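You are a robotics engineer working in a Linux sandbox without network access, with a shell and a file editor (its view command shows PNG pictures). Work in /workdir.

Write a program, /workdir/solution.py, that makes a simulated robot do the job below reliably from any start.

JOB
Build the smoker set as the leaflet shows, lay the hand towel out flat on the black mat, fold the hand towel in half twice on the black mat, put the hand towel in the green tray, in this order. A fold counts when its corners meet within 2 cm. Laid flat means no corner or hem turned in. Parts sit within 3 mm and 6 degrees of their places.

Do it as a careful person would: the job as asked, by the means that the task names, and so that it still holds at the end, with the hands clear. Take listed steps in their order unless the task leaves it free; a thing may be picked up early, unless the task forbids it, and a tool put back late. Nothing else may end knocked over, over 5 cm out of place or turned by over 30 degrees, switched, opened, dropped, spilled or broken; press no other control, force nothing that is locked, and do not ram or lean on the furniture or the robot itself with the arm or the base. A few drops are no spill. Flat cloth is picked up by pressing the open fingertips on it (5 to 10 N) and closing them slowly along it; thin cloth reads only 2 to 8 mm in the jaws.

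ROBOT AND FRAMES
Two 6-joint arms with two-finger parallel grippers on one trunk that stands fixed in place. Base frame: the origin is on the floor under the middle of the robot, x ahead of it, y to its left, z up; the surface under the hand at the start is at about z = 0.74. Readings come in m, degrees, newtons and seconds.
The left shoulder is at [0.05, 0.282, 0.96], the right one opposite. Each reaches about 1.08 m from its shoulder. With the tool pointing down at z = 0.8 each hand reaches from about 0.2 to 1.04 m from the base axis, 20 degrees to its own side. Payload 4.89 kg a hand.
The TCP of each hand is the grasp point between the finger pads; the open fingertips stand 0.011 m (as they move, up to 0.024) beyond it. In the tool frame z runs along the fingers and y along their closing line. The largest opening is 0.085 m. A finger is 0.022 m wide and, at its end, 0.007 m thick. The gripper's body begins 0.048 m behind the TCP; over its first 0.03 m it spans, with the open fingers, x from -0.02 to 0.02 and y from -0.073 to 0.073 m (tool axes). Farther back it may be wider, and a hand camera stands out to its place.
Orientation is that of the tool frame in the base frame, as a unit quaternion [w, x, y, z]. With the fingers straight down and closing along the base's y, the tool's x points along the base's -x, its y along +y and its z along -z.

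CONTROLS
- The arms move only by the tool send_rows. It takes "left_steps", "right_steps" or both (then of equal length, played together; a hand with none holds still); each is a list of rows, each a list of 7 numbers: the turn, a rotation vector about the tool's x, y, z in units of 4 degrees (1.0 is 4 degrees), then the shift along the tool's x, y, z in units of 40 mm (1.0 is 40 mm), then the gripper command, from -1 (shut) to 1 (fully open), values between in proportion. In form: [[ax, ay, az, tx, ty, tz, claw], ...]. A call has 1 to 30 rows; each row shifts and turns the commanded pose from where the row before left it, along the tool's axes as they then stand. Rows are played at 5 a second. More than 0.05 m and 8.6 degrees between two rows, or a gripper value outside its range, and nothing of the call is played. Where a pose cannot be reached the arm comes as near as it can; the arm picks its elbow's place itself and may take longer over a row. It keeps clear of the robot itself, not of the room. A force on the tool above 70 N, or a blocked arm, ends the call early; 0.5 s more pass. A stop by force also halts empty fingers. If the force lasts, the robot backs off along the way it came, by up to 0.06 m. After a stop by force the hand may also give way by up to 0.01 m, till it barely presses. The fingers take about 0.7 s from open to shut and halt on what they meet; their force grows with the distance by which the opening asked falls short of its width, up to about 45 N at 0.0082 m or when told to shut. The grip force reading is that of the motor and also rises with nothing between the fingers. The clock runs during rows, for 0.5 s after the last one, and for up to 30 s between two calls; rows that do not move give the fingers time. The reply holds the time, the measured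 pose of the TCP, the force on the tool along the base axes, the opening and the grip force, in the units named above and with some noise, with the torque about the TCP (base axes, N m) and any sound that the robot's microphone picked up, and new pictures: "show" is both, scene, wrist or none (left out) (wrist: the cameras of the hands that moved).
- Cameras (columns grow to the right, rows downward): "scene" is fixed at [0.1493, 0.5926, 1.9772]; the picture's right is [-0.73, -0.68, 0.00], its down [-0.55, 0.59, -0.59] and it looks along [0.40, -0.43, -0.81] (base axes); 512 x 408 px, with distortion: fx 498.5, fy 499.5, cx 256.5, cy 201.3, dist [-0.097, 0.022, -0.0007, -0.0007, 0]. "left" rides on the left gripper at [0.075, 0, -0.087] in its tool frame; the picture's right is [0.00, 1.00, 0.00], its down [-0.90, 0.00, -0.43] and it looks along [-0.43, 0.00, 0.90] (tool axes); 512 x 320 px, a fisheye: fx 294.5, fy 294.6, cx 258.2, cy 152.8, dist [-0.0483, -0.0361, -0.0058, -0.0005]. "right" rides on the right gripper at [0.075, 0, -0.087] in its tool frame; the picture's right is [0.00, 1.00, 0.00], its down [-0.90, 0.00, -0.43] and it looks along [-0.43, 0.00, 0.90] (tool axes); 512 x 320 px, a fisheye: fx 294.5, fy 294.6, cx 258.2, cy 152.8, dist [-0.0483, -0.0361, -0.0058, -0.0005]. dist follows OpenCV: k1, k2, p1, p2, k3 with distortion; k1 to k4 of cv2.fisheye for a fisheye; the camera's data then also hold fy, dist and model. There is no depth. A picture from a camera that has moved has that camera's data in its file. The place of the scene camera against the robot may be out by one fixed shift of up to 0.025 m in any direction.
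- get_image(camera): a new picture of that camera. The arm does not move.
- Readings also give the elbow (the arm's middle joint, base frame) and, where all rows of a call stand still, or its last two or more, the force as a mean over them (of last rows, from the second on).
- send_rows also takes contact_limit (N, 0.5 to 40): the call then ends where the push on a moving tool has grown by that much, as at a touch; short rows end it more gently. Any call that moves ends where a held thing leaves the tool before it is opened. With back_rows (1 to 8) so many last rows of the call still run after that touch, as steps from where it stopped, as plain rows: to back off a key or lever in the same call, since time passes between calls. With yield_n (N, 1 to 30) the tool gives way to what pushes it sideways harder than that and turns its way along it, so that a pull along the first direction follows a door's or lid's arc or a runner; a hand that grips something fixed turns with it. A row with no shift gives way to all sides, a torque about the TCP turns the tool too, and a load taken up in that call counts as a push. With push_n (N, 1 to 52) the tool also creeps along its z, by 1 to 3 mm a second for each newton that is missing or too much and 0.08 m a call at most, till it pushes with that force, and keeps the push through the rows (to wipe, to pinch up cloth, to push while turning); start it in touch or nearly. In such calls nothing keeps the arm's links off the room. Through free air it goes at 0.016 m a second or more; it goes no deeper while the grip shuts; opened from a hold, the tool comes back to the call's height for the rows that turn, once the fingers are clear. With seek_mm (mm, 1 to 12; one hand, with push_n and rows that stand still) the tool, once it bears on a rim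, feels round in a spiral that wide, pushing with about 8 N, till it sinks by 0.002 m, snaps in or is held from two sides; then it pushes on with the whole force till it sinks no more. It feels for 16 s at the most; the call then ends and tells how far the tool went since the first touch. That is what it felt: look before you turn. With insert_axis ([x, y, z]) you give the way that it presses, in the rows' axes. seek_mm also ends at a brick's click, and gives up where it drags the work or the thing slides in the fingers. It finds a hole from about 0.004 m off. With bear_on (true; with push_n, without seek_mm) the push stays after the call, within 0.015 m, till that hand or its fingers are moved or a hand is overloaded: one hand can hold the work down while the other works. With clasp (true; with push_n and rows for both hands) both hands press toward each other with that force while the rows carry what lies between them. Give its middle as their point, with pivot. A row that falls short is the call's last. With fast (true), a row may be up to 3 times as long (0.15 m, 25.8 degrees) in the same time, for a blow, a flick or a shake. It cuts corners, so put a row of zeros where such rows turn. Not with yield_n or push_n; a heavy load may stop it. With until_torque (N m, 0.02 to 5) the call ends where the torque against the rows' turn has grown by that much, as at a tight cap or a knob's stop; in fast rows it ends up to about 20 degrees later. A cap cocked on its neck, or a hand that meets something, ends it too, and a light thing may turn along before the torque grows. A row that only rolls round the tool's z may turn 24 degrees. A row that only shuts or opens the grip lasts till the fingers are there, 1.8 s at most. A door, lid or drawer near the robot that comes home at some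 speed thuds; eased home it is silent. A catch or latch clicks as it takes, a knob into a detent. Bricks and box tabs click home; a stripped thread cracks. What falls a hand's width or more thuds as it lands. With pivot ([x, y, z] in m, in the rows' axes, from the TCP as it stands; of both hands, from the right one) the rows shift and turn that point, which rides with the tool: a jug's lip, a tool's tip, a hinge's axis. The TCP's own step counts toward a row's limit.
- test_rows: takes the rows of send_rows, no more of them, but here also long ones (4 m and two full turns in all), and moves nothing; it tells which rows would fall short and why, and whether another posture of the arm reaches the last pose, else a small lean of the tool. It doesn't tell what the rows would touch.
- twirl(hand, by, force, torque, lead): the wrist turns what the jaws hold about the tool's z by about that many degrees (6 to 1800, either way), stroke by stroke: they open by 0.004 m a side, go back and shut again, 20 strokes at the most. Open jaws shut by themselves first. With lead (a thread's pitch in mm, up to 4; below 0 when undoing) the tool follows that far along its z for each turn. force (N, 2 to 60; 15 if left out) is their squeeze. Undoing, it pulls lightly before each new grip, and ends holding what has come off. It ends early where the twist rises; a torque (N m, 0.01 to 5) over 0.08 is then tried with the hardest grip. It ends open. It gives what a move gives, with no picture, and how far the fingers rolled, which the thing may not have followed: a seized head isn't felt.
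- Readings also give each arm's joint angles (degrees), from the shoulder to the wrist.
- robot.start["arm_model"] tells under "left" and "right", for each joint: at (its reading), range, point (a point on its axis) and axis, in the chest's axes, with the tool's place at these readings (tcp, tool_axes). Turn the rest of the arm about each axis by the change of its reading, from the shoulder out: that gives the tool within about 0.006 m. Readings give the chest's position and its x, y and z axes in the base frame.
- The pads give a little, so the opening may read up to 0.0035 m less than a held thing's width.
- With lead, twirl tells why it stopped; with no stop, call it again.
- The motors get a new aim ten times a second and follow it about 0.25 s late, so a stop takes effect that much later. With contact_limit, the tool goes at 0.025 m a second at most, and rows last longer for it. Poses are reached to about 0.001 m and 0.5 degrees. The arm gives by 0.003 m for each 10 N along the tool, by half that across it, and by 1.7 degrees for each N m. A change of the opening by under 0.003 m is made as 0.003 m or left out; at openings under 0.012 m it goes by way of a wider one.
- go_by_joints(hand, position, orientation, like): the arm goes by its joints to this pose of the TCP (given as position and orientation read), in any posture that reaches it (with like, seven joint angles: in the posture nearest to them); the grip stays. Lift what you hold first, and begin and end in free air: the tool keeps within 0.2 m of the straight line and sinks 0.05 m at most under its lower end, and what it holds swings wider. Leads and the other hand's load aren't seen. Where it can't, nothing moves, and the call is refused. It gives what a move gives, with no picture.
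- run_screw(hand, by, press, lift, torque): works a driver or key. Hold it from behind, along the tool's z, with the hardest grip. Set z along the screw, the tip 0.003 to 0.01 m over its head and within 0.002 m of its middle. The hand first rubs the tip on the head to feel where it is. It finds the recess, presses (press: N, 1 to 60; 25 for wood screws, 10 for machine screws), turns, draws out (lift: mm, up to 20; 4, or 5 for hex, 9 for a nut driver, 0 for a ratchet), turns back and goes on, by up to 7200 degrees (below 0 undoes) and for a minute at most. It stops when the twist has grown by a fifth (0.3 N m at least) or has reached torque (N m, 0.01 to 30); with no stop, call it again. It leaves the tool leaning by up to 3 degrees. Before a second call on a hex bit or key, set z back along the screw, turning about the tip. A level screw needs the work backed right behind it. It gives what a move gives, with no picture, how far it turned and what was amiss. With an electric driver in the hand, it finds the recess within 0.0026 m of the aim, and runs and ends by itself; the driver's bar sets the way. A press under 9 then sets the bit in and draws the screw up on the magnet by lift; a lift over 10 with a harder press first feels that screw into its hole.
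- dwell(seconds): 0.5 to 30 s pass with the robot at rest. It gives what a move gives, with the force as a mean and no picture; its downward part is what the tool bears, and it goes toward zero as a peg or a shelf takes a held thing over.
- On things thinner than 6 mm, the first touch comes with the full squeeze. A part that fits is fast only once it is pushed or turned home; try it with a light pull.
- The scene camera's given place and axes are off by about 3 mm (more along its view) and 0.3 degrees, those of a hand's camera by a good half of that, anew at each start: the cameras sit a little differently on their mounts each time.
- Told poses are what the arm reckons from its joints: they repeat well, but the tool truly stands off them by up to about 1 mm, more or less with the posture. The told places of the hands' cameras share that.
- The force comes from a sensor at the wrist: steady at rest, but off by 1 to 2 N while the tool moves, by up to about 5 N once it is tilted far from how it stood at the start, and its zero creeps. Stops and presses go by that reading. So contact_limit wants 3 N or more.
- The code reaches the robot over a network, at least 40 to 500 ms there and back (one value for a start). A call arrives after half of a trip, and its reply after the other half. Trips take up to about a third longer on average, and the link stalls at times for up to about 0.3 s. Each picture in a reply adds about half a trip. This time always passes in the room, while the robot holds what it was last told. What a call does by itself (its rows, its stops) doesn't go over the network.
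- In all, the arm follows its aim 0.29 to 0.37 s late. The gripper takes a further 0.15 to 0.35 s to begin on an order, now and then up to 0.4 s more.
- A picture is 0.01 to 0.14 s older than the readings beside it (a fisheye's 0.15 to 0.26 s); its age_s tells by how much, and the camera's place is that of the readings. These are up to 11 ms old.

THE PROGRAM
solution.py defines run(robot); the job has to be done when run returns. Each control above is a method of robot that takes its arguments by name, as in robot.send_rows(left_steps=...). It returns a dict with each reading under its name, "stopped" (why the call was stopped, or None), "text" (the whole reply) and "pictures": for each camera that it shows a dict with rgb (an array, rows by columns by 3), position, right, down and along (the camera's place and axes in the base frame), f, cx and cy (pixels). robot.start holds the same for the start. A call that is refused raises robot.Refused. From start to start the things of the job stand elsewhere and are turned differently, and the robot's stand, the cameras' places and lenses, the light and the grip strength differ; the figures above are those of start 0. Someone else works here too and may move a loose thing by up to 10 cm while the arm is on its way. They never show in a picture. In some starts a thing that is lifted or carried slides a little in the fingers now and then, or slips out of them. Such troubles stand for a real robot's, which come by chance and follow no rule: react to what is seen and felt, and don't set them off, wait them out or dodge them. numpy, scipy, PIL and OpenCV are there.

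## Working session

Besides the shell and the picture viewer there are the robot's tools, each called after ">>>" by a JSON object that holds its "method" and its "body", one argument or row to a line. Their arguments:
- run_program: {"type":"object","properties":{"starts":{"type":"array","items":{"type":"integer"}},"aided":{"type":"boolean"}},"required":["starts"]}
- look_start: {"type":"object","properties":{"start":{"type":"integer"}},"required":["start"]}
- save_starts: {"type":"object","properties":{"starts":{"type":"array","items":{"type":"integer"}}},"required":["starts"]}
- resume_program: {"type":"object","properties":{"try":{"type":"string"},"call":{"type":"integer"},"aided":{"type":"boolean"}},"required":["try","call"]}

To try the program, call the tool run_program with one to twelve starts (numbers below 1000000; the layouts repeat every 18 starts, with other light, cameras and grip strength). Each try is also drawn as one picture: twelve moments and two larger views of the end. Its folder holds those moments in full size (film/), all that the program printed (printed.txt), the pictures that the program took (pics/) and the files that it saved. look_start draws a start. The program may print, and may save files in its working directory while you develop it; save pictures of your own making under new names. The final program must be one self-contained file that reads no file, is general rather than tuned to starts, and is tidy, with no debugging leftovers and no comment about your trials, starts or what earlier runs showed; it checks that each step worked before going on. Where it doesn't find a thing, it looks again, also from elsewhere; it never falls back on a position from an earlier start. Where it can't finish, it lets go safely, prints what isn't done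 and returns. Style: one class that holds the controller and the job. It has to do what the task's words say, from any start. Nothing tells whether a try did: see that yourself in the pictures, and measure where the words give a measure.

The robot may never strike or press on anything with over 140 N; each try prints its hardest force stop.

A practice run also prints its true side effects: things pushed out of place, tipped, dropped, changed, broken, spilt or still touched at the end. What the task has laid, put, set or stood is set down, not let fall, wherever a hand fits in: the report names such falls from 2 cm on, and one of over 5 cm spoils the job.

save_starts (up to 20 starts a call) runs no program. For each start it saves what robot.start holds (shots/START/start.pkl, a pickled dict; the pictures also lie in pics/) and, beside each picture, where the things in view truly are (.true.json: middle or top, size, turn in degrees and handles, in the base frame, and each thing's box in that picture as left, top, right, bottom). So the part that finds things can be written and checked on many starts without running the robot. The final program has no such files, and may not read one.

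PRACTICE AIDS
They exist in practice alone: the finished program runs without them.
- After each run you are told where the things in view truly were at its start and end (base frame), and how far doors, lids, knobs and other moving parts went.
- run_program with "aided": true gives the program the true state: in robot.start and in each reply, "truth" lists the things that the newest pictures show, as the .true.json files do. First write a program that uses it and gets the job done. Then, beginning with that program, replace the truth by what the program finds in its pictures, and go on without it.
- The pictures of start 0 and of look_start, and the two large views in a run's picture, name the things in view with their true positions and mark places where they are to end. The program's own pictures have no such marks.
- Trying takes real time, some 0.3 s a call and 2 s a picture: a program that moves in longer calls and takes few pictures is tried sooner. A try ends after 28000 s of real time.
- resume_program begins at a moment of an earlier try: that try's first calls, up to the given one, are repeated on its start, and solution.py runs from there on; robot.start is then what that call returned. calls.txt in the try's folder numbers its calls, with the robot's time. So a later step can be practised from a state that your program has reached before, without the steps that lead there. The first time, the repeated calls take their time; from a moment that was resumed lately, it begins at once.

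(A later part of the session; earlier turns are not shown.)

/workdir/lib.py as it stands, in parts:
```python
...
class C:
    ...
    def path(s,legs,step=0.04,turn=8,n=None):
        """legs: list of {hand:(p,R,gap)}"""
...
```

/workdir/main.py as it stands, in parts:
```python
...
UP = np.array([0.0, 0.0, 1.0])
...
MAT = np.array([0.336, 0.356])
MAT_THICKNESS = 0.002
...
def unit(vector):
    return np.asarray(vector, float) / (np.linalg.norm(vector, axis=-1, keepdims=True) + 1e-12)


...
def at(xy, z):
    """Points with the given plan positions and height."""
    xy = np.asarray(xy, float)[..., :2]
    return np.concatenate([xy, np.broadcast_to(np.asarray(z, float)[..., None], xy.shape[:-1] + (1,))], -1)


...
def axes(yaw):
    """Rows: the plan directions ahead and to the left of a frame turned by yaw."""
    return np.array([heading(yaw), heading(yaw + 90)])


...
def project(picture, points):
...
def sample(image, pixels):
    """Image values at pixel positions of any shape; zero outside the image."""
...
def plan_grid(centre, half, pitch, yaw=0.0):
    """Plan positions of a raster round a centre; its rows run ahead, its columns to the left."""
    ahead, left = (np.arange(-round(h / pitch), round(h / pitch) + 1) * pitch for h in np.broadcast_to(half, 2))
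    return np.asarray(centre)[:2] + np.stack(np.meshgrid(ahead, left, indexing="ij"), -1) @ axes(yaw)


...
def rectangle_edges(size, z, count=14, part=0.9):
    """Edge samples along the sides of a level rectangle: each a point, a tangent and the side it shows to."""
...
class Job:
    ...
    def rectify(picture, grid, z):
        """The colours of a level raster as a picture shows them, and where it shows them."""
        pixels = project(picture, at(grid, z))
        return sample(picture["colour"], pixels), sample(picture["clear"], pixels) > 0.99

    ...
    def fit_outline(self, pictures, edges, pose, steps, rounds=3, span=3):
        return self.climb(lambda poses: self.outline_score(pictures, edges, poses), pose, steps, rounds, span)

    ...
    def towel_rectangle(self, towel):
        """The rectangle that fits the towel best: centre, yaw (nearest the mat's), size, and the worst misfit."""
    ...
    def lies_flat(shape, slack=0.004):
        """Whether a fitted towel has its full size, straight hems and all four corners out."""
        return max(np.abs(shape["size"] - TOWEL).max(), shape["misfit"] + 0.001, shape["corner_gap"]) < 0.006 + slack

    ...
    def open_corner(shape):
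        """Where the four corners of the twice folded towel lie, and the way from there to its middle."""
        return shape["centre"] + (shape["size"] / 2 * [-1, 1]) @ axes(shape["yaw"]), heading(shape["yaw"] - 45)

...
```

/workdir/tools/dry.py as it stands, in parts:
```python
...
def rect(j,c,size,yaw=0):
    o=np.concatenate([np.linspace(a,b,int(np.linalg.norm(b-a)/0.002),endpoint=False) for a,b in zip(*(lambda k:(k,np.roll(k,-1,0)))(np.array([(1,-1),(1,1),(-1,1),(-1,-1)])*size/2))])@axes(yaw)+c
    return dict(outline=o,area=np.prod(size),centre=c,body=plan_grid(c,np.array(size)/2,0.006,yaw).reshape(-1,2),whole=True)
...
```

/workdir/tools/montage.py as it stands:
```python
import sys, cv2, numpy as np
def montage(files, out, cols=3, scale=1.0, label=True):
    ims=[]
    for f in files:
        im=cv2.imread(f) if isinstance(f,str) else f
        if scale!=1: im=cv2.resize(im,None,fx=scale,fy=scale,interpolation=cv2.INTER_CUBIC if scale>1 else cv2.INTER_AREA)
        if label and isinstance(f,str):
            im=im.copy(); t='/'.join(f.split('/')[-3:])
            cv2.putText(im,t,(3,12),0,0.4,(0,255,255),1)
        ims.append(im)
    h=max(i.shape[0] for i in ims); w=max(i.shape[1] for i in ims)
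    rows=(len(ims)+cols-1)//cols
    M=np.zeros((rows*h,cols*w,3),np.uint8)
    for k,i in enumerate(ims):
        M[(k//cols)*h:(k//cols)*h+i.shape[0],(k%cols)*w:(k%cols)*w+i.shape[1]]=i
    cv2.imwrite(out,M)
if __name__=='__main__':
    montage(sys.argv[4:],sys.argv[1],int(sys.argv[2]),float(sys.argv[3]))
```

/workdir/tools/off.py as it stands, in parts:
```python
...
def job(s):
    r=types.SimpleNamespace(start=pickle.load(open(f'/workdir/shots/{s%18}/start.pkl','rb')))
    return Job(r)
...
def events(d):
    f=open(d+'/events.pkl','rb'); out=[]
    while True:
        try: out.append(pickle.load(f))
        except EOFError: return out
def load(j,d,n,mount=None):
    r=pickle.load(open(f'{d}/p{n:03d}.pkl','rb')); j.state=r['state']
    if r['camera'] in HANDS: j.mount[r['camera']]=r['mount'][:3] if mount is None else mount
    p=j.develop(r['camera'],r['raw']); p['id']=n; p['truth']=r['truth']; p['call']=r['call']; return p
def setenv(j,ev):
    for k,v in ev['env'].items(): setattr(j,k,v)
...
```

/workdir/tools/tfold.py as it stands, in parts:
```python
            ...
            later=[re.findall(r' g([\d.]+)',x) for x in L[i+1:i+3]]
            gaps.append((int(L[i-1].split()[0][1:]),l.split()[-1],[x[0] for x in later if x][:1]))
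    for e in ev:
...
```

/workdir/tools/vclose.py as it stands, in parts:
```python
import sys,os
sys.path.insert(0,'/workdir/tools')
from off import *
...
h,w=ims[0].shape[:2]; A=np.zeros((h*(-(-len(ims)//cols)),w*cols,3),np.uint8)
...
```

```bash
cd /workdir; sed -i 's/gaps.append((int(L\[i-1\].split()\[0\]\[1:\])/gaps.append((int([x for x in L[:i] if x.startswith(" #")][-1].split()[0][1:])/' tools/tfold.py; python3 tools/tfold.py runs/012_start* | tr -d "'[]" | sed 's/0\.00//g'
```

```text
36 82 5 c1 moved (  1   2) ( -1  -1) rel rect: L (  4  -4) (  2  -1) R (  1   5) (  7  -4) end3,4 (  0   4) (  6 -10) (73, 73)
36 135 5 c1 moved (  3   1) (  0  -1) rel rect: L (  9 -11) (  4   0) R ( -1   4) ( 25  -6) end3,4 ( -1   3) ( 19 -12) (73, 67)
37 97 9 c1 moved (  0   2) (  0   0) rel rect: L (  6  -9) (  5  -4) R (  3   3) ( 10  -3) end3,4 (  5   7) (-28 -147) (7, 67)
37 111 9 c1 moved ( -2   1) ( -2  -3) rel rect: L (  7  -6) (  4  -2) R (  2   0) ( 10  -6) end3,4 (  3  17) (  5   3) (83, 77)
37 144 5 c1 moved (  0   0) (  1  -2) rel rect: L (  7  -8) (  2  -6) R (  1  -1) ( 12  -6) end3,4 (  2   9) (  7  -1) (9, 83)
37 173 9 c1 moved ( -1   0) (  0  -1) rel rect: L (  5 -12) (  4  -2) R ( -1   2) ( 24  -6) end3,4 ( -3  10) ( 18   3) (7, 67)
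38 78 5 c1 moved (  2   0) (  0  -1) rel rect: L ( -3  -1) (  8   6) R (  1   9) (  0   1) end3,4 ( -2  -5) ( -3 -16) (72, 76)
38 113 9 c1 moved (  4   1) (  1  -2) rel rect: L (  0   0) (  1   2) R ( -1   7) (  9  -2) end3,4 (  1   7) (  5 -10) (65, 61)
38 142 5 c1 moved (  2   1) (  0  -1) rel rect: L ( -2  -4) (  6   3) R (  4   5) (  1   1) end3,4 (  4  -5) (-41 -149) (58, 58)
38 154 9 c1 moved (  1   0) ( -1  -1) rel rect: L (  0  -3) (  3   5) R (  3   6) (  8  -3) end3,4 ( -1   4) (  4 -12) (68, 65)
39 82 5 c1 moved (  4   2) ( -1  -1) rel rect: L (  0  -4) (  4  -1) R ( -2   6) (  7  -2) end3,4 ( -3  -6) (  1 -16) (76, 8)
39 113 9 c1 moved (  3   1) ( -1  -2) rel rect: L ( -1  -1) (  7   0) R (  4   6) (  2   1) end3,4 (  1   1) ( -4 -13) (76, 68)
39 148 5 c1 moved (  2   1) (  0   0) rel rect: L ( -3  -6) (  3   3) R (  1  11) ( -2  -1) end3,4 ( -1  -6) ( -6 -19) (84, 84)
40 96 5 c1 moved (  3   1) (  0  -2) rel rect: L ( -3  -9) (  7  -1) R (  3   6) ( -1  -3) end3,4 (  1   4) ( -4  -7) (76, 71)
40 133 9 c1 moved (  3   1) ( -1   0) rel rect: L ( -2  -8) (  4  -1) R (  5   7) (  0  -2) end3,4 (  1   9) ( -6  -1) (69, 64)
40 162 9 c1 moved (  3   3) (  0  -1) rel rect: L ( -3 -12) (  5  -2) R (  3   7) ( -2  -3) end3,4 ( -1   9) ( -7   0) (71, 64)
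42 76 5 c1 moved ( -1   1) ( -1  -2) rel rect: L (  2  -6) (  4   0) R (  2   6) (  8  -2) end3,4 (  0  -3) (  3 -14) (65, 65)
42 109 5 c1 moved (  1   1) (  0  -2) rel rect: L (  4  -6) (  2   2) R ( -2   9) ( 16  -3) end3,4 ( -4  -4) (  9 -15) (73, 67)
42 146 9 c1 moved (  0   0) ( -1  -2) rel rect: L ( -3  -9) (  2  -1) R (  3   5) ( 13  -2) end3,4 (  0  -3) (  7 -12) (88, 92)
42 183 5 c1 moved (  5   2) (  0  -1) rel rect: L (  1  -4) (  1   0) R (  0   4) (  8  -1) end3,4 (  0   4) (  6 -10) (65, 53)
44 85 9 c1 moved (  0   0) ( -3  -1) rel rect: L (  2  -2) ( 15  -1) R (  5   4) (  6   0) end3,4 ( -1   7) ( -3  -5) (65, 65)
44 136 5 c1 moved (  0   1) (  0  -1) rel rect: L (  2  -9) (  1  -2) R (  2   5) (  5   1) end3,4 ( -2  -1) (  1 -16) (65, 59)
45 89 5 c1 moved (  3   1) (  0  -1) rel rect: L (  3  -5) (  2  -1) R (  3   8) (  5  -3) end3,4 (  0  -2) (  2 -15) (75, 73)
45 120 9 c1 moved (  1   1) (  1  -3) rel rect: L ( -1  -5) ( -1  -4) R (  0   5) ( -1   1) end3,4 ( -3   7) ( -6  -3) (75, 73)
45 151 9 c1 moved (  2   1) (  0  -3) rel rect: L (  4  -8) (  2  -2) R (  3   5) ( 10  -4) end3,4 (  6  -1) (-37 -156) (4, 4)
45 165 5 c1 moved (  4   1) ( -2   0) rel rect: L (  4  -6) ( 10  -3) R (  0   3) ( -1   0) end3,4 (  0  -2) (-35 -140) (4, 4)
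47 76 9 c1 moved (  0   1) ( -2  -3) rel rect: L (  0  -6) (  8  -1) R (  2   7) ( 11  -2) end3,4 ( -1   2) (  5 -12) (73, 63)
47 113 9 c1 moved (  2   1) (  0   0) rel rect: L ( -3  -8) (  5   1) R (  1   7) (  5   0) end3,4 ( -4  -4) (  4 -18) (77, 73)
47 152 9 c1 moved (  4   2) ( -1  -7) rel rect: L ( -2  -1) (  5   2) R (  6   9) (  2   2) end3,4 ( 20  11) (-45 -139) (63, 63)
49 79 5 c1 moved (  2   1) (  0  -2) rel rect: L ( -2  -4) (  6   3) R (  1   6) (  1  -3) end3,4 (  4  -2) (-30 -135) (69, 69)
49 93 5 c1 moved (  0   1) (  0   0) rel rect: L ( -3  -7) (  3   3) R (  3   6) (  3  -1) end3,4 ( -1   6) (  2  -2) (76, 73)
49 124 9 c1 moved (  2   1) (  0  -2) rel rect: L ( -2  -1) (  6   2) R (  3   1) ( -1   2) end3,4 ( -1  15) ( -4   1) (73, 69)
49 155 9 c1 moved (  0   1) (  0   0) rel rect: L ( -5  -7) (  0   1) R (  2   4) ( -2  -1) end3,4 (  1  15) ( -6   2) (63, 59)
50 78 5 c1 moved (  3   0) ( -1  -2) rel rect: L ( -2  -4) ( 10   2) R ( -1   6) (  8  -4) end3,4 ( -7  -5) ( -2 -14) (72, 68)
50 121 9 c1 moved (  3   0) (  1  -4) rel rect: L (  4  -3) (  3  -2) R (  2   1) (  7  -2) end3,4 ( -4  15) (  3   2) (88, 8)
50 156 9 c1 moved (  5   2) (  0  -2) rel rect: L ( -1  -3) (  6   0) R ( -3   6) (  6  -4) end3,4 ( -7   5) ( 33 -91) (52, 52)
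52 86 5 c1 moved (  4   1) (  0  -1) rel rect: L (  0  -2) ( -4  -4) R ( -3   4) (  0  -4) end3,4 (  3  -2) (-42 -138) (84, 64)
52 102 9 c1 moved (  4   3) ( -1  -2) rel rect: L ( -4  -1) (  4  -3) R ( -2   2) ( -6   2) end3,4 ( -4  12) ( -8  -1) (84, 8)
52 147 5 c1 moved (  3   2) (  0  -3) rel rect: L (  1   2) ( -4  -2) R (  0   3) ( -2   1) end3,4 (  8   0) (-44 -167) (6, 6)
```

```bash
cd /workdir; awk '/def pinch_pose/,/def set_cloth_down/' src_v3/40_towel.py; awk '/def fold_over/,/def fold_once/' src_v3/40_towel.py
```

```text
    def pinch_pose(self, hand, hem, inward, bite, camera_side):
        """A pose with a fingertip on the table on either side of a hem, and the way it shifts as it shuts; or None."""
        depth, spare, creep = bite
        point, gap = hem + inward * (depth - spare) / 2, depth + spare
        yaw = bearing(inward) - 90
        if -heading(yaw) @ camera_side < 0:
            yaw += 180
        options = itertools.product((0, 15, -15, 30, -30, 45, -45), range(-36, 37, 4), (0, 180))
        for swing, lean, flip in sorted(options, key=lambda o: abs(o[0]) + abs(o[1]) + o[2] / 3):
            frame = downward(yaw + swing + flip, lean, yaw + swing)
            position = at(point, self.table + MAT_THICKNESS + 0.011 * abs(frame[2, 0])) - tip_length(gap) * frame[:, 2]
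            fingertips = point + np.outer([-1, 1], frame[:2, 1]) * (gap / 2 + 0.004)
            if (self.reaches(hand, position + 0.03 * UP, frame) and self.on_table(fingertips, 0.004).all()
                    and self.hand_clearance(position, frame, gap) > 0.004):
                return position, frame, gap, frame[:, 1] * np.sign(frame[:2, 1] @ inward) * creep * gap / 2
        return None

    def towel_still_there(self, towel, hands):
        """Whether the hands' cameras see the towel where it was."""
        grid = plan_grid(towel["centre"], 0.22, 0.004)
        views = [self.pale_things([self.snap(hand)], grid, self.table + 0.008) for hand in hands]
        outline = (towel["outline"] - grid[0, 0])[:, ::-1] / 0.004
        body = cv2.fillPoly(np.zeros(grid.shape[:2], np.uint8), [outline.round().astype(np.int32)], 1)
        inside = cv2.erode(body, disc(3)) > 0
        around = (cv2.dilate(body, disc(10)) > cv2.dilate(body, disc(5))) & within(grid, self.mat, self.mat_yaw, MAT, -0.01)
        return any(pale[inside].sum() >= 0.75 * shown[inside].sum() and pale[around].sum() <= 0.15 * shown[around].sum() + 5
                   for pale, shown in views)

    def pinch(self, towel, poses, thickness=0.008):
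        """Presses the open fingertips on the cloth and shuts them. Returns the hands that hold it."""
        self.rest(*(hand for hand in HANDS if hand not in poses))
        above = {hand: self.within_reach(hand, p + 0.08 * UP, f) + (g,) for hand, (p, f, g, _) in poses.items()}
        if not self.travel(above, 0.2) or not self.towel_still_there(towel, poses):
            return []
        if not self.move({hand: (p + (thickness + 0.02) * UP, f) for hand, (p, f, _, _) in poses.items()},
                         {**{hand: (p + thickness * UP,) for hand, (p, *_) in poses.items()}, "step": 0.01}):
            return []
        count = int(max(8, *(gap / 0.006 for _, _, gap, _ in poses.values())))
        shutting = [{hand: (self.pose(hand)[0] + part * shift + (tip_length(gap) - tip_length(gap - part * gap)) * frame[:, 2],
                            None, gap - part * gap) for hand, (_, frame, gap, shift) in poses.items()}
                    for part in np.arange(1, count + 1) / count]
        self.move({**{hand: () for hand in poses}, "rows": 3}, *shutting, {"rows": 2}, push_n=7)
        self.move({**{hand: (self.pose(hand)[0] + 0.015 * UP,) for hand in poses}, "step": 0.008})
        return [hand for hand in poses if self.holds_cloth(hand)]

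    def holds_cloth(self, hand):
        return self.gap[hand] == 0 and self.opening(hand) > 0.0012

    def cloth_pose(self, hand, point, height, frame):
        """The pose with the shut fingertips at a height over a point of the mat."""
        return self.within_reach(hand, at(point, self.table + MAT_THICKNESS + height), frame, tip_length(0.005))

    def fingertips(self, hand):
        position, frame = self.pose(hand)
        return position + tip_length(0.005) * frame[:, 2]

    def let_go(self, hands, away=np.zeros(2), gap=0.035):
        """Opens the fingers a little and draws them off the cloth, upward and in a direction."""
        poses = {hand: self.pose(hand) for hand in hands}
        poses = {hand: (p + f[:, 1] * np.clip(3 * f[2, 1], -1, 1) * gap / 2, f) for hand, (p, f) in poses.items()}
        self.move({**{hand: (p, None, gap) for hand, (p, _) in poses.items()}, "rows": 4}, {"rows": 3},
                  {**{hand: self.within_reach(hand, p + at(0.025 * away, 0.028), f) for hand, (p, f) in poses.items()}, "step": 0.008},
                  {hand: self.within_reach(hand, p + at(0.035 * away, 0.08), f) for hand, (p, f) in poses.items()}, step=0.02)

    def set_cloth_down(self, hands):
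    def fold_over(self, towel, shape, direction, hands, thickness):
        """Takes the edge that lies against a direction and lays it on the opposite one. True if it was carried over."""
        length, width = np.abs(axes(bearing(direction)) @ axes(shape["yaw"]).T) @ shape["size"]
        aside = heading(bearing(direction) + 90)
        aside *= np.sign(aside @ heading(self.mat_yaw + 90) + 1e-6)
        lanes = {hand: shape["centre"] + aside * SIDE[hand] * (width / 2 - self.v["lane"]) * (len(hands) - 1) - heading(shape["yaw"]) * self.v["off"] for hand in hands}
        poses = {}
        for hand in hands:
            camera_side = aside * SIDE[hand] if len(hands) == 2 else heading(180)
            poses[hand] = self.pinch_pose(hand, lanes[hand] - direction * length / 2, direction, self.v["bite"], camera_side)
        if None in poses.values():
            return False
        if len(self.pinch(towel, poses, thickness + 0.004)) < len(hands):
            self.set_cloth_down(hands)
            return False
        span = length / 2 - self.v["short"]
        legs = []
        for angle in range(20, 181, 20):
            along, height = -span * np.cos(np.radians(angle)), 0.65 * span * np.sin(np.radians(angle))
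            legs.append({})
            for hand in hands:
                yaw = self.yaw_of(poses[hand][1])
                yaw += wrap(bearing(direction) - 90 - yaw, 180) * angle / 180
                frame = downward(yaw, 35 * max(0, angle - 60) / 120, bearing(-direction))
                point = lanes[hand] + along * direction + aside * self.v["skew"] * angle / 180
                legs[-1][hand] = self.cloth_pose(hand, point, height + thickness + self.v["rest"], frame)
        carried = self.move(*legs, step=0.02) and all(map(self.holds_cloth, hands))
        if carried:
            self.let_go(hands, direction, self.v["gap"])
        else:
            self.set_cloth_down(hands)
        return carried

    def nudge(self, strokes, force):
        """Presses shut fingertips on the top layer and slides it; strokes are {hand: (point, shift, height)}."""
        self.rest(*(hand for hand in HANDS if hand not in strokes))
        poses = {hand: self.cloth_pose(hand, point, height, downward(self.mat_yaw - 90 * SIDE[hand]))
                 for hand, (point, _, height) in strokes.items()}
        if not self.travel({hand: (p + 0.04 * UP, f, 0.0) for hand, (p, f) in poses.items()}, 0.2):
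            return
        self.move({hand: (p + 0.004 * UP,) for hand, (p, _) in poses.items()}, step=0.01)
        self.move({**{hand: () for hand in poses}, "rows": 4},
                  {hand: (self.pose(hand)[0] + at(strokes[hand][1], 0),) for hand in poses}, {"rows": 2}, step=0.003, push_n=force)
        self.move({hand: (self.pose(hand)[0] + 0.05 * UP,) for hand in poses}, step=0.012)

    def take_by_corners(self, towel, corner, inward):
        """Grips the four corners of the folded towel, with the fingers on the mat to either side of them."""
        frame = downward(bearing(inward))
        position = at(corner + self.v["reach"] * inward, self.table + MAT_THICKNESS + tip_length(OPEN))
        return bool(self.pinch(towel, {"left": (position, frame, OPEN, np.zeros(3))}, 0.003))

    def move_folded(self, towel, shape, target, target_yaw, floor):
        """Carries the folded towel by its corners and trails it down along its diagonal."""
        hand, inward = "left", heading(shape["yaw"] - 45)
        corner = shape["centre"] + (shape["size"] / 2 * [-1, 1]) @ axes(shape["yaw"])
        if not self.take_by_corners(towel, corner, inward):
            self.set_cloth_down([hand])
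            return False
        frame = self.pose(hand)[1]
        lifts = [{hand: self.cloth_pose(hand, corner + along * inward, height, frame)}
                 for along, height in ((0.04, 0.06), (0.08, 0.13), (0.13, 0.21))]
        self.move(*lifts, step=0.015)
        way, end = heading(target_yaw - 45), self.v["reach"] - 0.097
        path = ((0.06, 0.21, 1), (0.06, 0.15, 1), (0.025, 0.115, 1), (-0.02, 0.07, 0.7), (end + 0.015, 0.03, 0.3), (end, 0.006, 0))
        legs = [{hand: self.cloth_pose(hand, target + way * along, height + floor,
                                       downward(bearing(way), lean * self.v["pitch"], bearing(-way)))}
                for along, height, lean in path]
        self.move({**legs[0], "step": 0.02}, {"rows": 4}, *legs[1:], step=0.01)
        self.let_go([hand], np.zeros(2), 0.06)
        return True
```

```bash
cd /workdir; python3 - <<'E'
L=open('runs/012_start49/log.txt').read().split('\n')
i=[k for k,l in enumerate(L) if l.startswith('STEP fold2')][0]
print('\n'.join(l[:200] for l in L[i:i+9]))
L=open('runs/011_start31/log.txt').read().split('\n')
i=[k for k,l in enumerate(L) if l.startswith('STEP fold2')][0]
print('\n'.join(l[:200] for l in L[i:i+9]))
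E
R=150 S=1 python3 tools/vclose.py /tmp/a.png 6 012_start49:77,78,79,80 012_start45:151,152 012_start52:86,87 012_start38:142,143 012_start50:156,157
```

```text
STEP fold2 {'far': 0.005, 'back': 0.003}
 #231 t 572.9 15  r [0.4989, -0.4197, 1.0392] F[0.0, -0.1, -0.9] g0.0851   rt5
 #232 t 577.1 17  l [0.6306, -0.074, 0.8427] F[0.3, -0.4, 0.3] g0.0492   rt5
 #233 t 578.7 4  l [0.6322, -0.0734, 0.7755] F[0.4, -0.2, 0.3] g0.0492   rt4
 #234 t 582.1 13 {'push_n': 7} l [0.6324, -0.0508, 0.7711] F[-0.6, -4.0, 7.1] g0.0069   rt15
 #235 t 583.2 2  l [0.6323, -0.0484, 0.7835] F[0.4, -0.3, 0.1] g0.0069   rt5
PINCH ['left'] -> ['left'] [0.0069]
 #236 t 587.6 18  l [0.63, 0.1653, 0.777] F[-0.8, -0.8, 2.5] g0.0069   rt20
 #237 t 591.8 17  l [0.63, 0.1742, 0.87] F[0.2, 0.0, 0.0] g0.03   rt15
STEP fold2 {'gap': 0.026, 'rest': 0.007, 'skew': 0, 'lane': 0, 'off': 0.025, 'bite': (0.05, 0.007, 1.0), 'short': 0.05}
 #316 t 665.4 15  r [0.5002, -0.42, 1.0395] F[0.2, 1.2, -0.2] g0.0853   rt4
 #317 t 669.5 17  l [0.6053, -0.0705, 0.841] F[-0.9, 0.0, 0.1] g0.0567   rt4
 #318 pic left
 #319 t 671.2 4  l [0.6078, -0.0712, 0.7738] F[0.0, -0.1, -0.2] g0.0567   rt2
 #320 t 674.7 14 {'push_n': 7} l [0.6079, -0.0444, 0.7716] F[-0.4, -5.1, 7.0] g0.0077   rt12
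 #321 t 675.9 2  l [0.6071, -0.0423, 0.7831] F[0.1, -0.3, -0.6] g0.0071   rt5
PINCH ['left'] -> ['left'] [0.0071]
 #322 pic left
```

View /tmp/a.png

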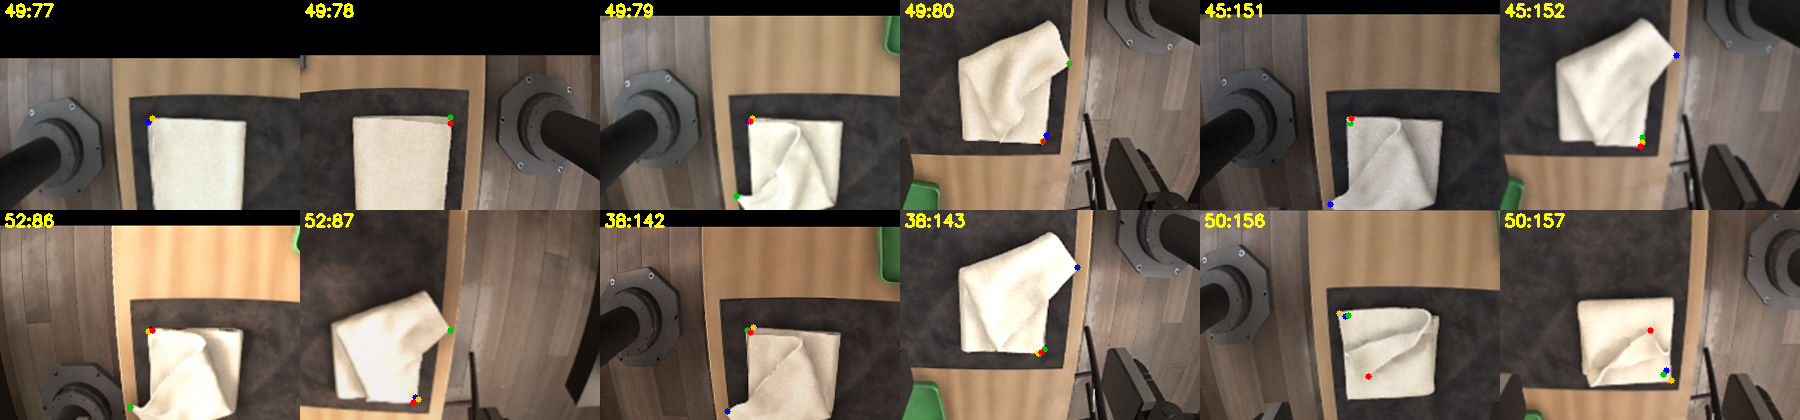

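```bash
cd /workdir; cat > tools/cdata.py <<'E'
import sys
sys.path.insert(0,'/workdir/tools')
from off import *
def sets(pattern='/workdir/runs/012_start*',stages=('fold2',)):
    for d in sorted(glob.glob(pattern)):
        for e in events(d):
            if e['tag']=='close' and e['stage'] in stages:
                j=job(0); setenv(j,e); pics=[load(j,d,n) for n in e['pics']]
                c=np.array(e['truth']['hand towel']['own_corners'])[e['order']]
                yield d.split('start')[1]+':%d'%e['pics'][0],j,pics,e['shape'],c,e
E
cat > /tmp/x1.py <<'E'
import sys; sys.path.insert(0,'/workdir/tools')
from cdata import *
import itertools
ims=[]
for name,j,pics,sh,c,e in itertools.islice(sets(),0,24,2):
    corner,_=j.open_corner(sh); A=axes(sh['yaw']); row=[]
    for out,along in ((-A[0],-A[1]),(A[1],A[0])):
        u=np.arange(-0.025,0.015,0.0005); h=np.arange(0.034,0,-0.0005); s=np.linspace(0.016,0.03,6)
        P=at(corner+u[None,:,None,None]*out+s[None,None,:,None]*along+0*h[:,None,None,None],0)+(0.74+h)[:,None,None,None]*UP
        E=np.stack([P,np.broadcast_to(at(along,0),P.shape),0*P],-2)
        tot=0
        for p in pics:
            px=project(p,P); al=unit(project(p,P+0.001*at(along,0))-px)
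            dx,dy=(sample(sl,px) for sl in p['slopes']); g=(dx*al[...,1:]-dy*al[...,:1]).mean(-1).mean(-1)
            tot=tot+np.abs(g)/(np.abs(g)+0.02)
        im=cv2.resize(np.clip(tot/6*300,0,255).astype(np.uint8),None,fx=3,fy=3); im=cv2.cvtColor(im,cv2.COLOR_GRAY2BGR)
        for q,col in zip(c,((255,0,0),(0,200,0),(0,200,255),(0,0,255))):
            cv2.circle(im,(int((((q[:2]-corner)@out)+0.025)*6000),int((0.774-q[2])*6000)),3,col,-1)
        row.append(im)
    im=np.hstack(row); cv2.putText(im,name,(4,16),0,0.5,(0,255,255),1); ims.append(im)
cv2.imwrite('/tmp/a.png',np.vstack([np.hstack(ims[i:i+3]) for i in range(0,12,3)]))
E
python3 /tmp/x1.py; NODOT=1 R=55 S=2 python3 tools/vclose.py /tmp/b.png 6 012_start36:84,85,86,87,88,89 012_start37:113,114,115,116,117,118 012_start38:80,81,82,83,84,85 012_start39:115,116,117,118,119,120 012_start44:138,139,140,141,142,143 012_start49:126,127,128,129,130,131 012_start50:80,81,82,83,84,85
```

```text
(no output)
```

View /tmp/a.png

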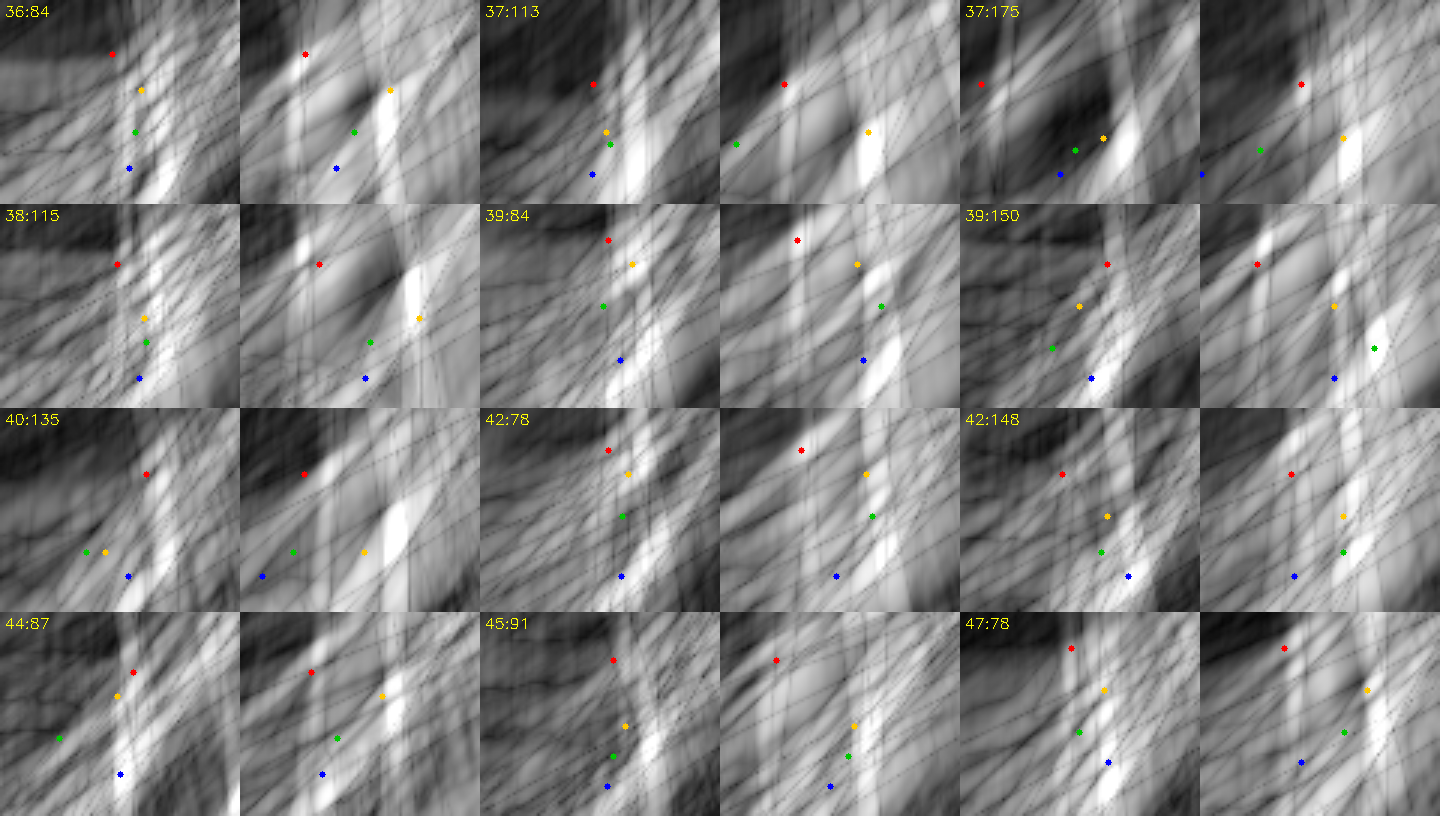

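View /tmp/b.png

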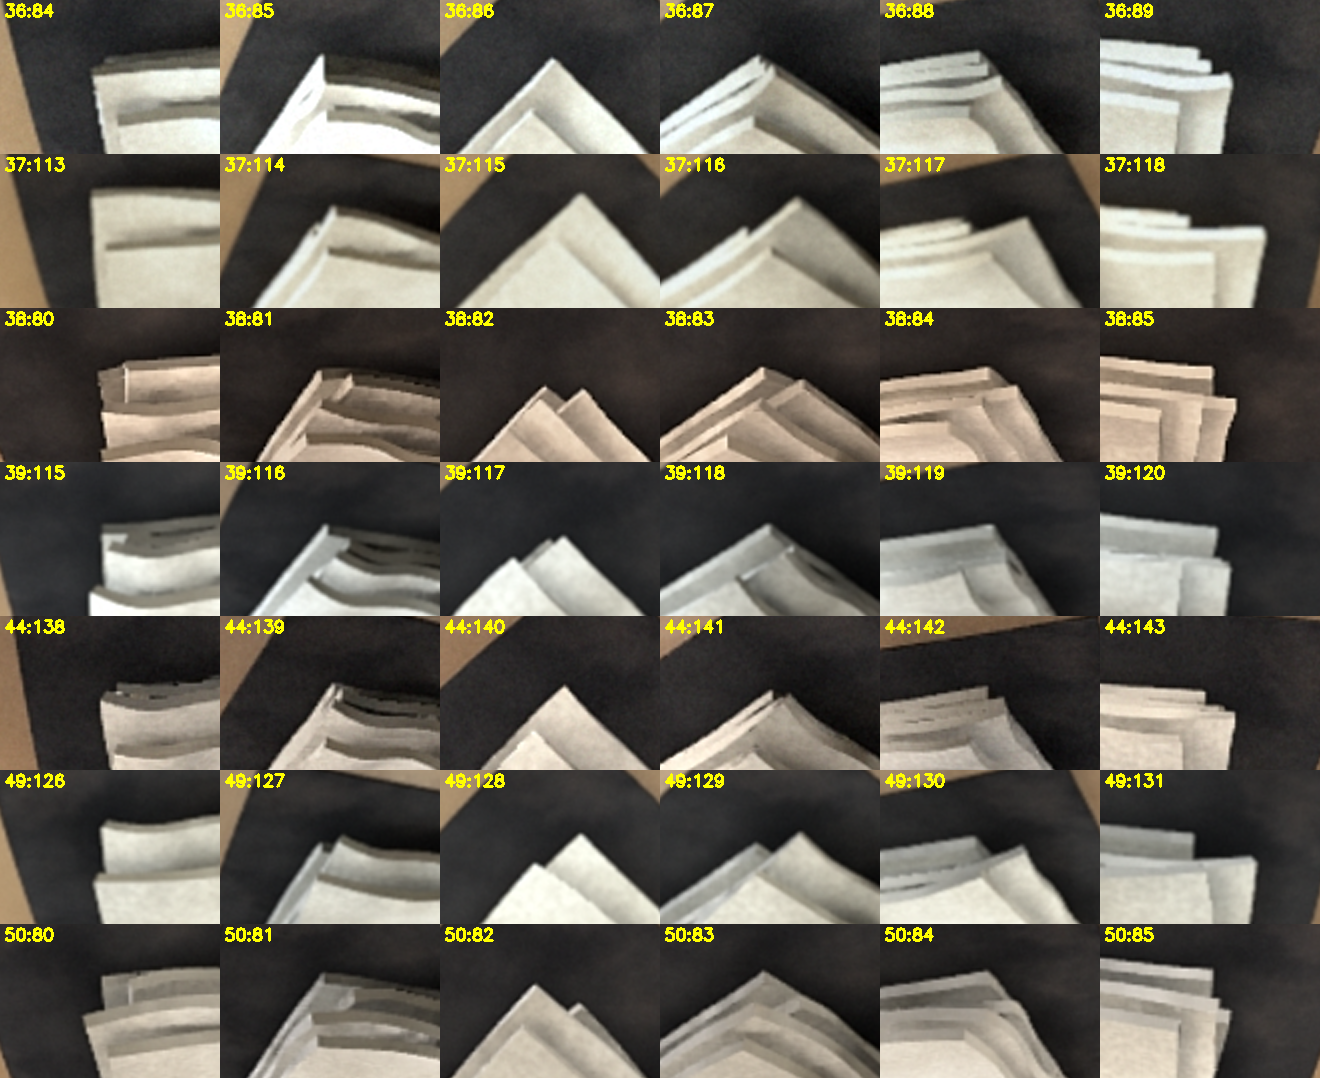

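```bash
cd /workdir; cat > /tmp/x2.py <<'E'
import sys; sys.path.insert(0,'/workdir/tools')
from cdata import *
ims=[]
for name,j,pics,sh,c,e in sets():
    corner,inw=j.open_corner(sh); A=axes(sh['yaw']); g=plan_grid(corner+0.02*inw,0.032,0.0004,sh['yaw'])
    col,seen=j.rectify(pics[2],g,0.74+0.02); L=np.log(col.mean(-1)+12)
    L=cv2.GaussianBlur(L,(0,0),1.0); gx,gy=np.gradient(L); m=np.hypot(gx,gy)
    im=cv2.cvtColor(np.clip(m/0.02*255,0,255).astype(np.uint8),cv2.COLOR_GRAY2BGR)
    for q,colr in zip(c,((255,0,0),(0,200,0),(0,200,255),(0,0,255))):
        r=(q[:2]-g[0,0])@A.T/0.0004; cv2.circle(im,(int(r[1]),int(r[0])),2,colr,-1)
    cv2.putText(im,name,(4,155),0,0.45,(0,255,255),1); ims.append(im)
while len(ims)%9: ims.append(0*im)
cv2.imwrite('/tmp/a.png',np.vstack([np.hstack(ims[i:i+9]) for i in range(0,len(ims),9)]))
E
python3 /tmp/x2.py
```

```text
(no output)
```

View /tmp/a.png

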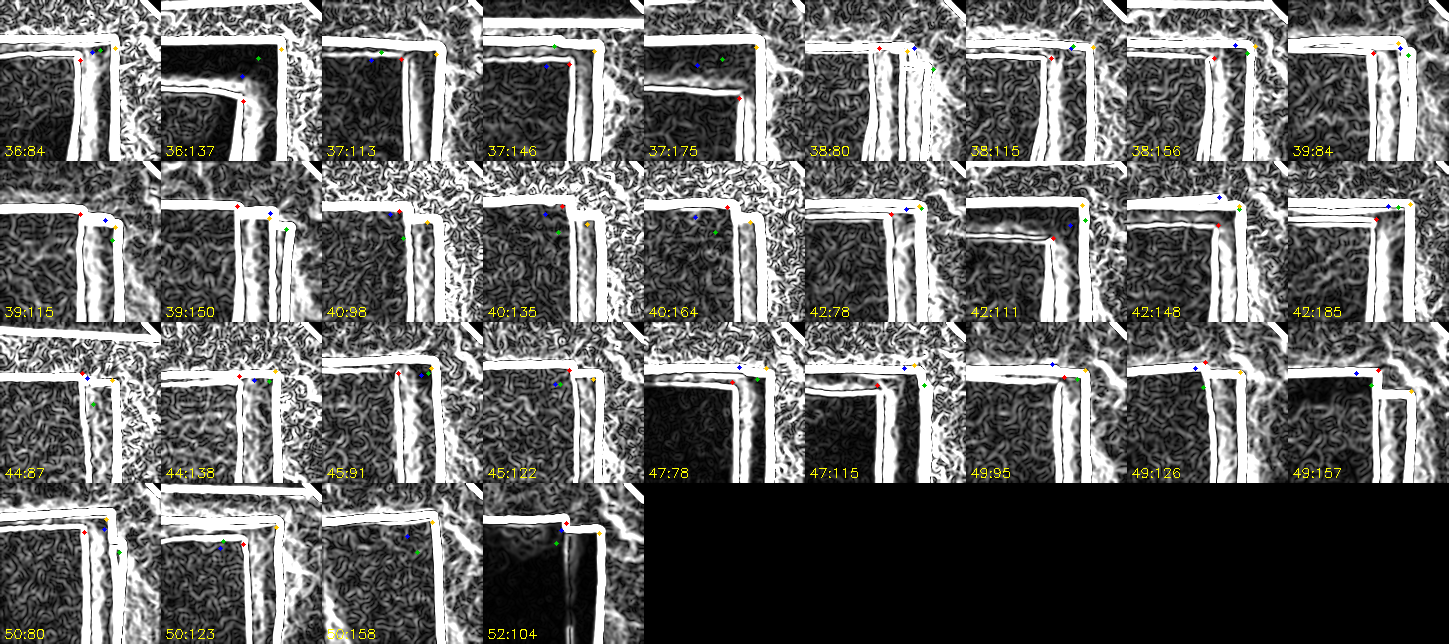

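```bash
cd /workdir; cat > /tmp/x3.py <<'E'
import sys; sys.path.insert(0,'/workdir/tools')
from off import *
for d in sorted(glob.glob('runs/012_start*')):
    ev=events(d); j=job(0); res={'left':[],'right':[]}; rect=[]
    T=[e for e in ev if 'black mat' in e['truth']][0]['truth']['black mat']; tm=np.array(T.get('top') or T['centre'])[:2]
    for e in ev:
        if e['tag']!='towel' or e['towel'] is None: continue
        setenv(j,e); sh=j.towel_rectangle(e['towel'])
        if e['stage']=='lay' and j.lies_flat(sh,0.001):
            c=np.array(e['truth']['hand towel']['own_corners'])[:,:2]; rect.append([*(sh['centre']-c.mean(0))*1000,*sh['size']*1000])
            for n in e['pics']:
                p=load(j,d,n); f,s=j.fit_outline([p],rectangle_edges(MAT,MAT_THICKNESS),(*j.mat,j.table,j.mat_yaw),(0.001,0.001,0,0.3),3,4)
                res[p['camera']].append([*(f[:2]-tm)*1000,f[3],s])
    f=lambda v:np.round(np.mean(v,0),1).tolist() if len(v) else None
    print(d[-2:],'survey',np.round((j.mat-tm)*1000,1),'L',f(res['left']),'R',f(res['right']),'sd',np.round(np.std(res['left'],0)[:2],1),'rect',f(rect))
E
python3 /tmp/x3.py
```

```text
36 survey [-4.  -1.2] L [-3.5, 3.0, -0.1, 0.8] R [0.9, 0.0, 0.2, 0.8] sd [0.3 0. ] rect [0.0, 1.6, 274.7, 277.2]
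37 survey [-2.7 -1.7] L [-4.7, 5.1, -0.4, 0.8] R [0.1, -1.9, -0.0, 0.8] sd [0.3 0.2] rect [-0.7, 2.7, 274.6, 274.7]
38 survey [-1.7 -2. ] L [-1.8, -0.6, -0.0, 0.8] R [0.6, -0.9, 0.2, 0.8] sd [0.2 0.3] rect [1.4, -0.8, 276.2, 273.2]
39 survey [ 1.3 -2.7] L [-0.7, 1.8, 0.1, 0.8] R [1.8, -2.6, -0.1, 0.8] sd [0.2 0. ] rect [2.4, -0.6, 278.3, 277.6]
40 survey [-2.   0.5] L [-0.6, 4.8, 0.0, 0.7] R [1.2, 0.4, -0.1, 0.8] sd [0.4 0.2] rect [3.7, 2.7, 277.6, 278.4]
42 survey [0.3 2.5] L [-3.1, 0.8, -0.1, 0.8] R [1.9, -1.1, -0.2, 0.8] sd [0.5 0.1] rect [1.0, -0.1, 275.5, 276.3]
44 survey [2.5 0.5] L [-0.1, 2.6, 0.2, 0.7] R [-0.1, -1.8, 0.0, 0.7] sd [0.1 0.1] rect [1.7, 0.0, 278.6, 277.5]
45 survey [-1.2 -2. ] L [-1.7, 4.4, -0.1, 0.7] R [1.5, -3.6, -0.3, 0.8] sd [0.1 0.3] rect [1.7, 0.4, 277.8, 277.0]
47 survey [-2. -1.] L [0.8, 0.6, -0.0, 0.8] R [0.1, -3.6, -0.1, 0.8] sd [0.3 0.1] rect [1.9, -1.5, 278.9, 278.3]
49 survey [-2.5  1. ] L [-0.0, 1.3, 0.0, 0.8] R [0.9, -0.8, -0.1, 0.8] sd [0.2 0.2] rect [1.5, 0.3, 275.3, 275.8]
50 survey [-4.3  0.5] L [-1.6, 1.9, 0.1, 0.8] R [1.1, 0.6, 0.1, 0.8] sd [0.3 0.3] rect [1.2, 0.6, 277.9, 277.1]
52 survey [-1.7 -2. ] L [-0.6, 1.4, 0.2, 0.8] R [2.3, -2.9, -0.2, 0.8] sd [0.4 0.1] rect [2.6, 0.6, 274.4, 276.9]
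```

```bash
cd /workdir; cat > /tmp/x4.py <<'E'
import sys; sys.path.insert(0,'/workdir/tools')
from off import *
R=[]
for d in sorted(glob.glob('runs/012_start*')):
    ev=events(d); j=job(0); order=None
    for e in ev:
        if e['tag']=='order': order=e['order']; flat=last
        if e['tag']!='towel' or e['towel'] is None: continue
        setenv(j,e); e['sh']=j.towel_rectangle(e['towel']); e['c']=np.array(e['truth']['hand towel']['own_corners'])
        if e['stage']=='fold1' and order:
            s=flat['sh']; A=axes(s['yaw']); h=s['size']*500
            a=(flat['c'][order][:,:2]-s['centre'])@A.T*1000-h*[(-1,1),(1,1),(1,-1),(-1,-1)]
            b=(e['c'][order][:,:2]-s['centre'])@A.T*1000-h*[(-1,1),(-1,1),(-1,-1),(-1,-1)]
            v=e['v']; b[1:3]-=[-v['far']*1000,v['skew']*1000]
            f=lambda v:' '.join('%3d,%3d'%tuple(np.round(p)) for p in v)
            print(d[-2:],'%3d'%e['pics'][0],np.round(h*2).astype(int),'y%2d'%round(s['yaw']),'flat',f(a),'| fold',f(b),'z',np.round((flat['c'][order][:,2]-.74)*1000).astype(int)); R.append(np.r_[a.ravel(),b.ravel()])
        last=e
R=np.array(R); print(R.mean(0).round(1)); print(R.std(0).round(1))
E
python3 /tmp/x4.py
```

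```text
36  80 [275 277] y 0 flat   0, -3   1, -1   2, -3  -2,  1 | fold   1, -1   4, -6   0,  0   1, -1 z [14  7  6  7]
36 133 [275 277] y 0 flat  -2, -4   1, -1   1, -3  -1,  1 | fold   1, -3  -1,  0 -19,  1   4, -2 z [6 5 5 8]
37  95 [273 275] y-1 flat  -1, -4  -1,  0   0, -4  -1,  0 | fold  -1, -2   2, -4  -2, -4   1, -2 z [ 9  5 11  5]
37 109 [275 274] y 0 flat   4, -2   1, -2   3, -5   0, -4 | fold   2, -1   2, -1  -2, -4   3, -6 z [17  5  5  7]
37 142 [276 274] y 0 flat   0, -3   0, -1   2, -6   2, -3 | fold   0, -3  -2, -5  -4, -5   4, -6 z [ 5  5  5 13]
37 171 [274 276] y-1 flat  -1, -3   2, -1   2, -4   2,  0 | fold  -2, -3   3, -1 -16, -1   4, -2 z [12  5  5 13]
38  76 [277 273] y-3 flat  -3,  3  -3,  2  -3, -1   0,  0 | fold  -1,  3  14,  1   6,  0   1,  0 z [8 7 7 5]
38 111 [277 274] y-3 flat  -3,  2   0,  3  -2, -1  -1,  0 | fold   1,  4   7,  2  -1,  4   3, -2 z [ 5  5  9 10]
38 140 [275 274] y-2 flat  -2, -2  -3,  3  -2, -1   1,  2 | fold   0, -1  12,  2   7,  0   1,  1 z [12  5  5 17]
38 152 [277 272] y 1 flat  -1,  2  -2,  2  -1, -3  -1,  0 | fold   0,  2   8,  2   3, -2   3, -3 z [9 5 5 9]
39  80 [279 279] y 1 flat   1, -1  -3, -1  -4,  1  -1,  2 | fold   5,  1  14, -4  -1,  2   3,  1 z [13  5  6  8]
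39 111 [279 278] y 0 flat  -1,  0  -5, -2  -3,  4   1,  3 | fold   2,  1  15, -2  13,  2   6,  1 z [ 9 10  5 16]
39 146 [277 276] y 3 flat  -1, -1  -3,  2  -5,  0  -3,  1 | fold   1,  0  12,  1   7,  3   0, -1 z [ 5 10  7  9]
40  94 [279 280] y-3 flat  -2, -5  -3, -4  -5, -2  -2,  1 | fold   1, -4  13, -4   8, -1   2, -2 z [8 6 5 7]
40 131 [278 279] y-1 flat  -1, -5  -3, -3  -6, -2  -2,  1 | fold   2, -4  13, -4  12, -1   2, -2 z [9 6 5 6]
40 160 [277 279] y-2 flat  -4,-10  -6, -5  -4, -2   1, -2 | fold  -1, -7   9, -6   8,  0   0, -2 z [ 5 10  5  7]
42  74 [275 277] y-1 flat   2, -1  -2,  0  -1, -1  -4,  1 | fold   1,  0   6, -2  -3, -1   0, -1 z [16  5  9  9]
42 107 [276 278] y 0 flat   0, -1   0,  1   1,  1   1,  0 | fold   1,  0   2,  4 -12,  7   2, -1 z [ 9  8  5 12]
42 144 [275 276] y 0 flat  -2,  0  -2,  2  -1,  0   1,  2 | fold  -2,  0   8,  0  -3,  1   2,  2 z [ 9  5  5 12]
42 181 [276 275] y-4 flat  -3, -3  -4, -1  -2, -2  -2,  2 | fold   2, -1   6, -1  -3,  1   3,  0 z [11 18 10 11]
44  83 [281 277] y 2 flat   4,  1  -5,  1  -3,  0   1,  0 | fold   4,  1  20, -2  12,  0  10,  0 z [13  5  6  9]
44 134 [277 278] y 2 flat  -2, -3  -3, -2  -4, -1  -1,  4 | fold  -2, -2   3, -3   0,  0  -1,  4 z [ 5 10  5 10]
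45  87 [278 278] y-1 flat  -2,  0  -2,  2  -2,  1  -1, -1 | fold   1,  1   5,  1   4,  5   1, -2 z [ 9  6  5 11]
45 118 [276 277] y 0 flat  -2, -1  -3,  0  -3, -2  -2,  2 | fold  -1,  0   4, -3   5,  2  -1,  2 z [5 8 5 9]
45 149 [278 277] y-1 flat   0,  0  -3,  0  -3, -1   2,  0 | fold   1,  1   5, -1   1,  0   3, -1 z [ 9 11  5 14]
45 163 [278 276] y-1 flat   2, -2  -4, -1  -2, -2  -1,  0 | fold   6, -1  15, -2   4, -1   0,  0 z [17  5  6  6]
47  74 [280 280] y 0 flat   5,  0  -4,  0  -3,  3  -1,  3 | fold   5,  1  16, -2  -2,  4   3,  3 z [16  5  5  9]
47 111 [278 278] y 0 flat  -1, -3  -5,  2  -4,  2   0,  5 | fold   1, -2  12, -2   1,  1   2,  2 z [12  5  5 11]
47 150 [279 278] y-1 flat  -4,  0  -5,  2  -3,  3   1,  3 | fold   0,  2  10,  1  12,  5   5,  2 z [ 5  5  5 13]
49  77 [277 277] y 0 flat  -2, -1  -1,  2  -1,  0   0, -1 | fold   0,  0  11, -1   5, -1   2, -2 z [ 7  5  5 12]
49  91 [276 276] y 0 flat   0, -4  -2,  2  -1, -1   2,  5 | fold   0, -3  11, -1   8,  0   3,  1 z [ 5  5  5 15]
49 122 [275 276] y-1 flat  -3, -1  -2,  1  -2, -2  -2,  4 | fold  -1,  0  10,  0   8, -3   1,  2 z [7 5 5 9]
49 153 [273 275] y-1 flat  -3, -4  -2,  3  -2, -2  -5,  3 | fold  -3, -3   7,  1   7,  1  -1,  0 z [5 5 5 9]
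50  76 [278 278] y 0 flat   0,  1  -3, -1   0, -2  -1,  2 | fold   3,  1  18, -2  -1,  2   5,  0 z [7 5 9 5]
50 119 [278 277] y 2 flat   0,  0  -1,  0  -1, -2  -1,  0 | fold   3,  0   5, -3  -2, -2   0, -1 z [9 5 5 7]
50 154 [278 276] y 1 flat  -2,  0  -4, -1  -2, -3  -1,  1 | fold   3,  2  15, -3  -1,  2   3,  0 z [ 9  5 11  7]
52  84 [276 277] y 0 flat  -2, -2   0, -1  -3, -2  -2, -2 | fold   2, -1   1, -7   1,  1   1, -3 z [12  8  5 10]
52 100 [272 276] y 0 flat  -6, -3  -2,  0  -3, -2  -6,  4 | fold  -2,  0   9, -6   3, -2  -4,  2 z [10  5  9  6]
52 145 [275 277] y 0 flat  -2,  0  -1, -1  -2, -1  -3,  3 | fold   1,  2   1, -6  10,  0   3,  2 z [10  5  5  5]
[-1.  -1.6 -2.3  0.1 -1.9 -1.3 -0.8  1.1  0.9 -0.5  8.4 -1.9  1.9  0.4
  2.  -0.5]
[2.2 2.4 1.9 1.9 2.  2.1 1.9 2.  2.1 2.2 5.4 2.6 6.9 2.4 2.3 2.1]
```

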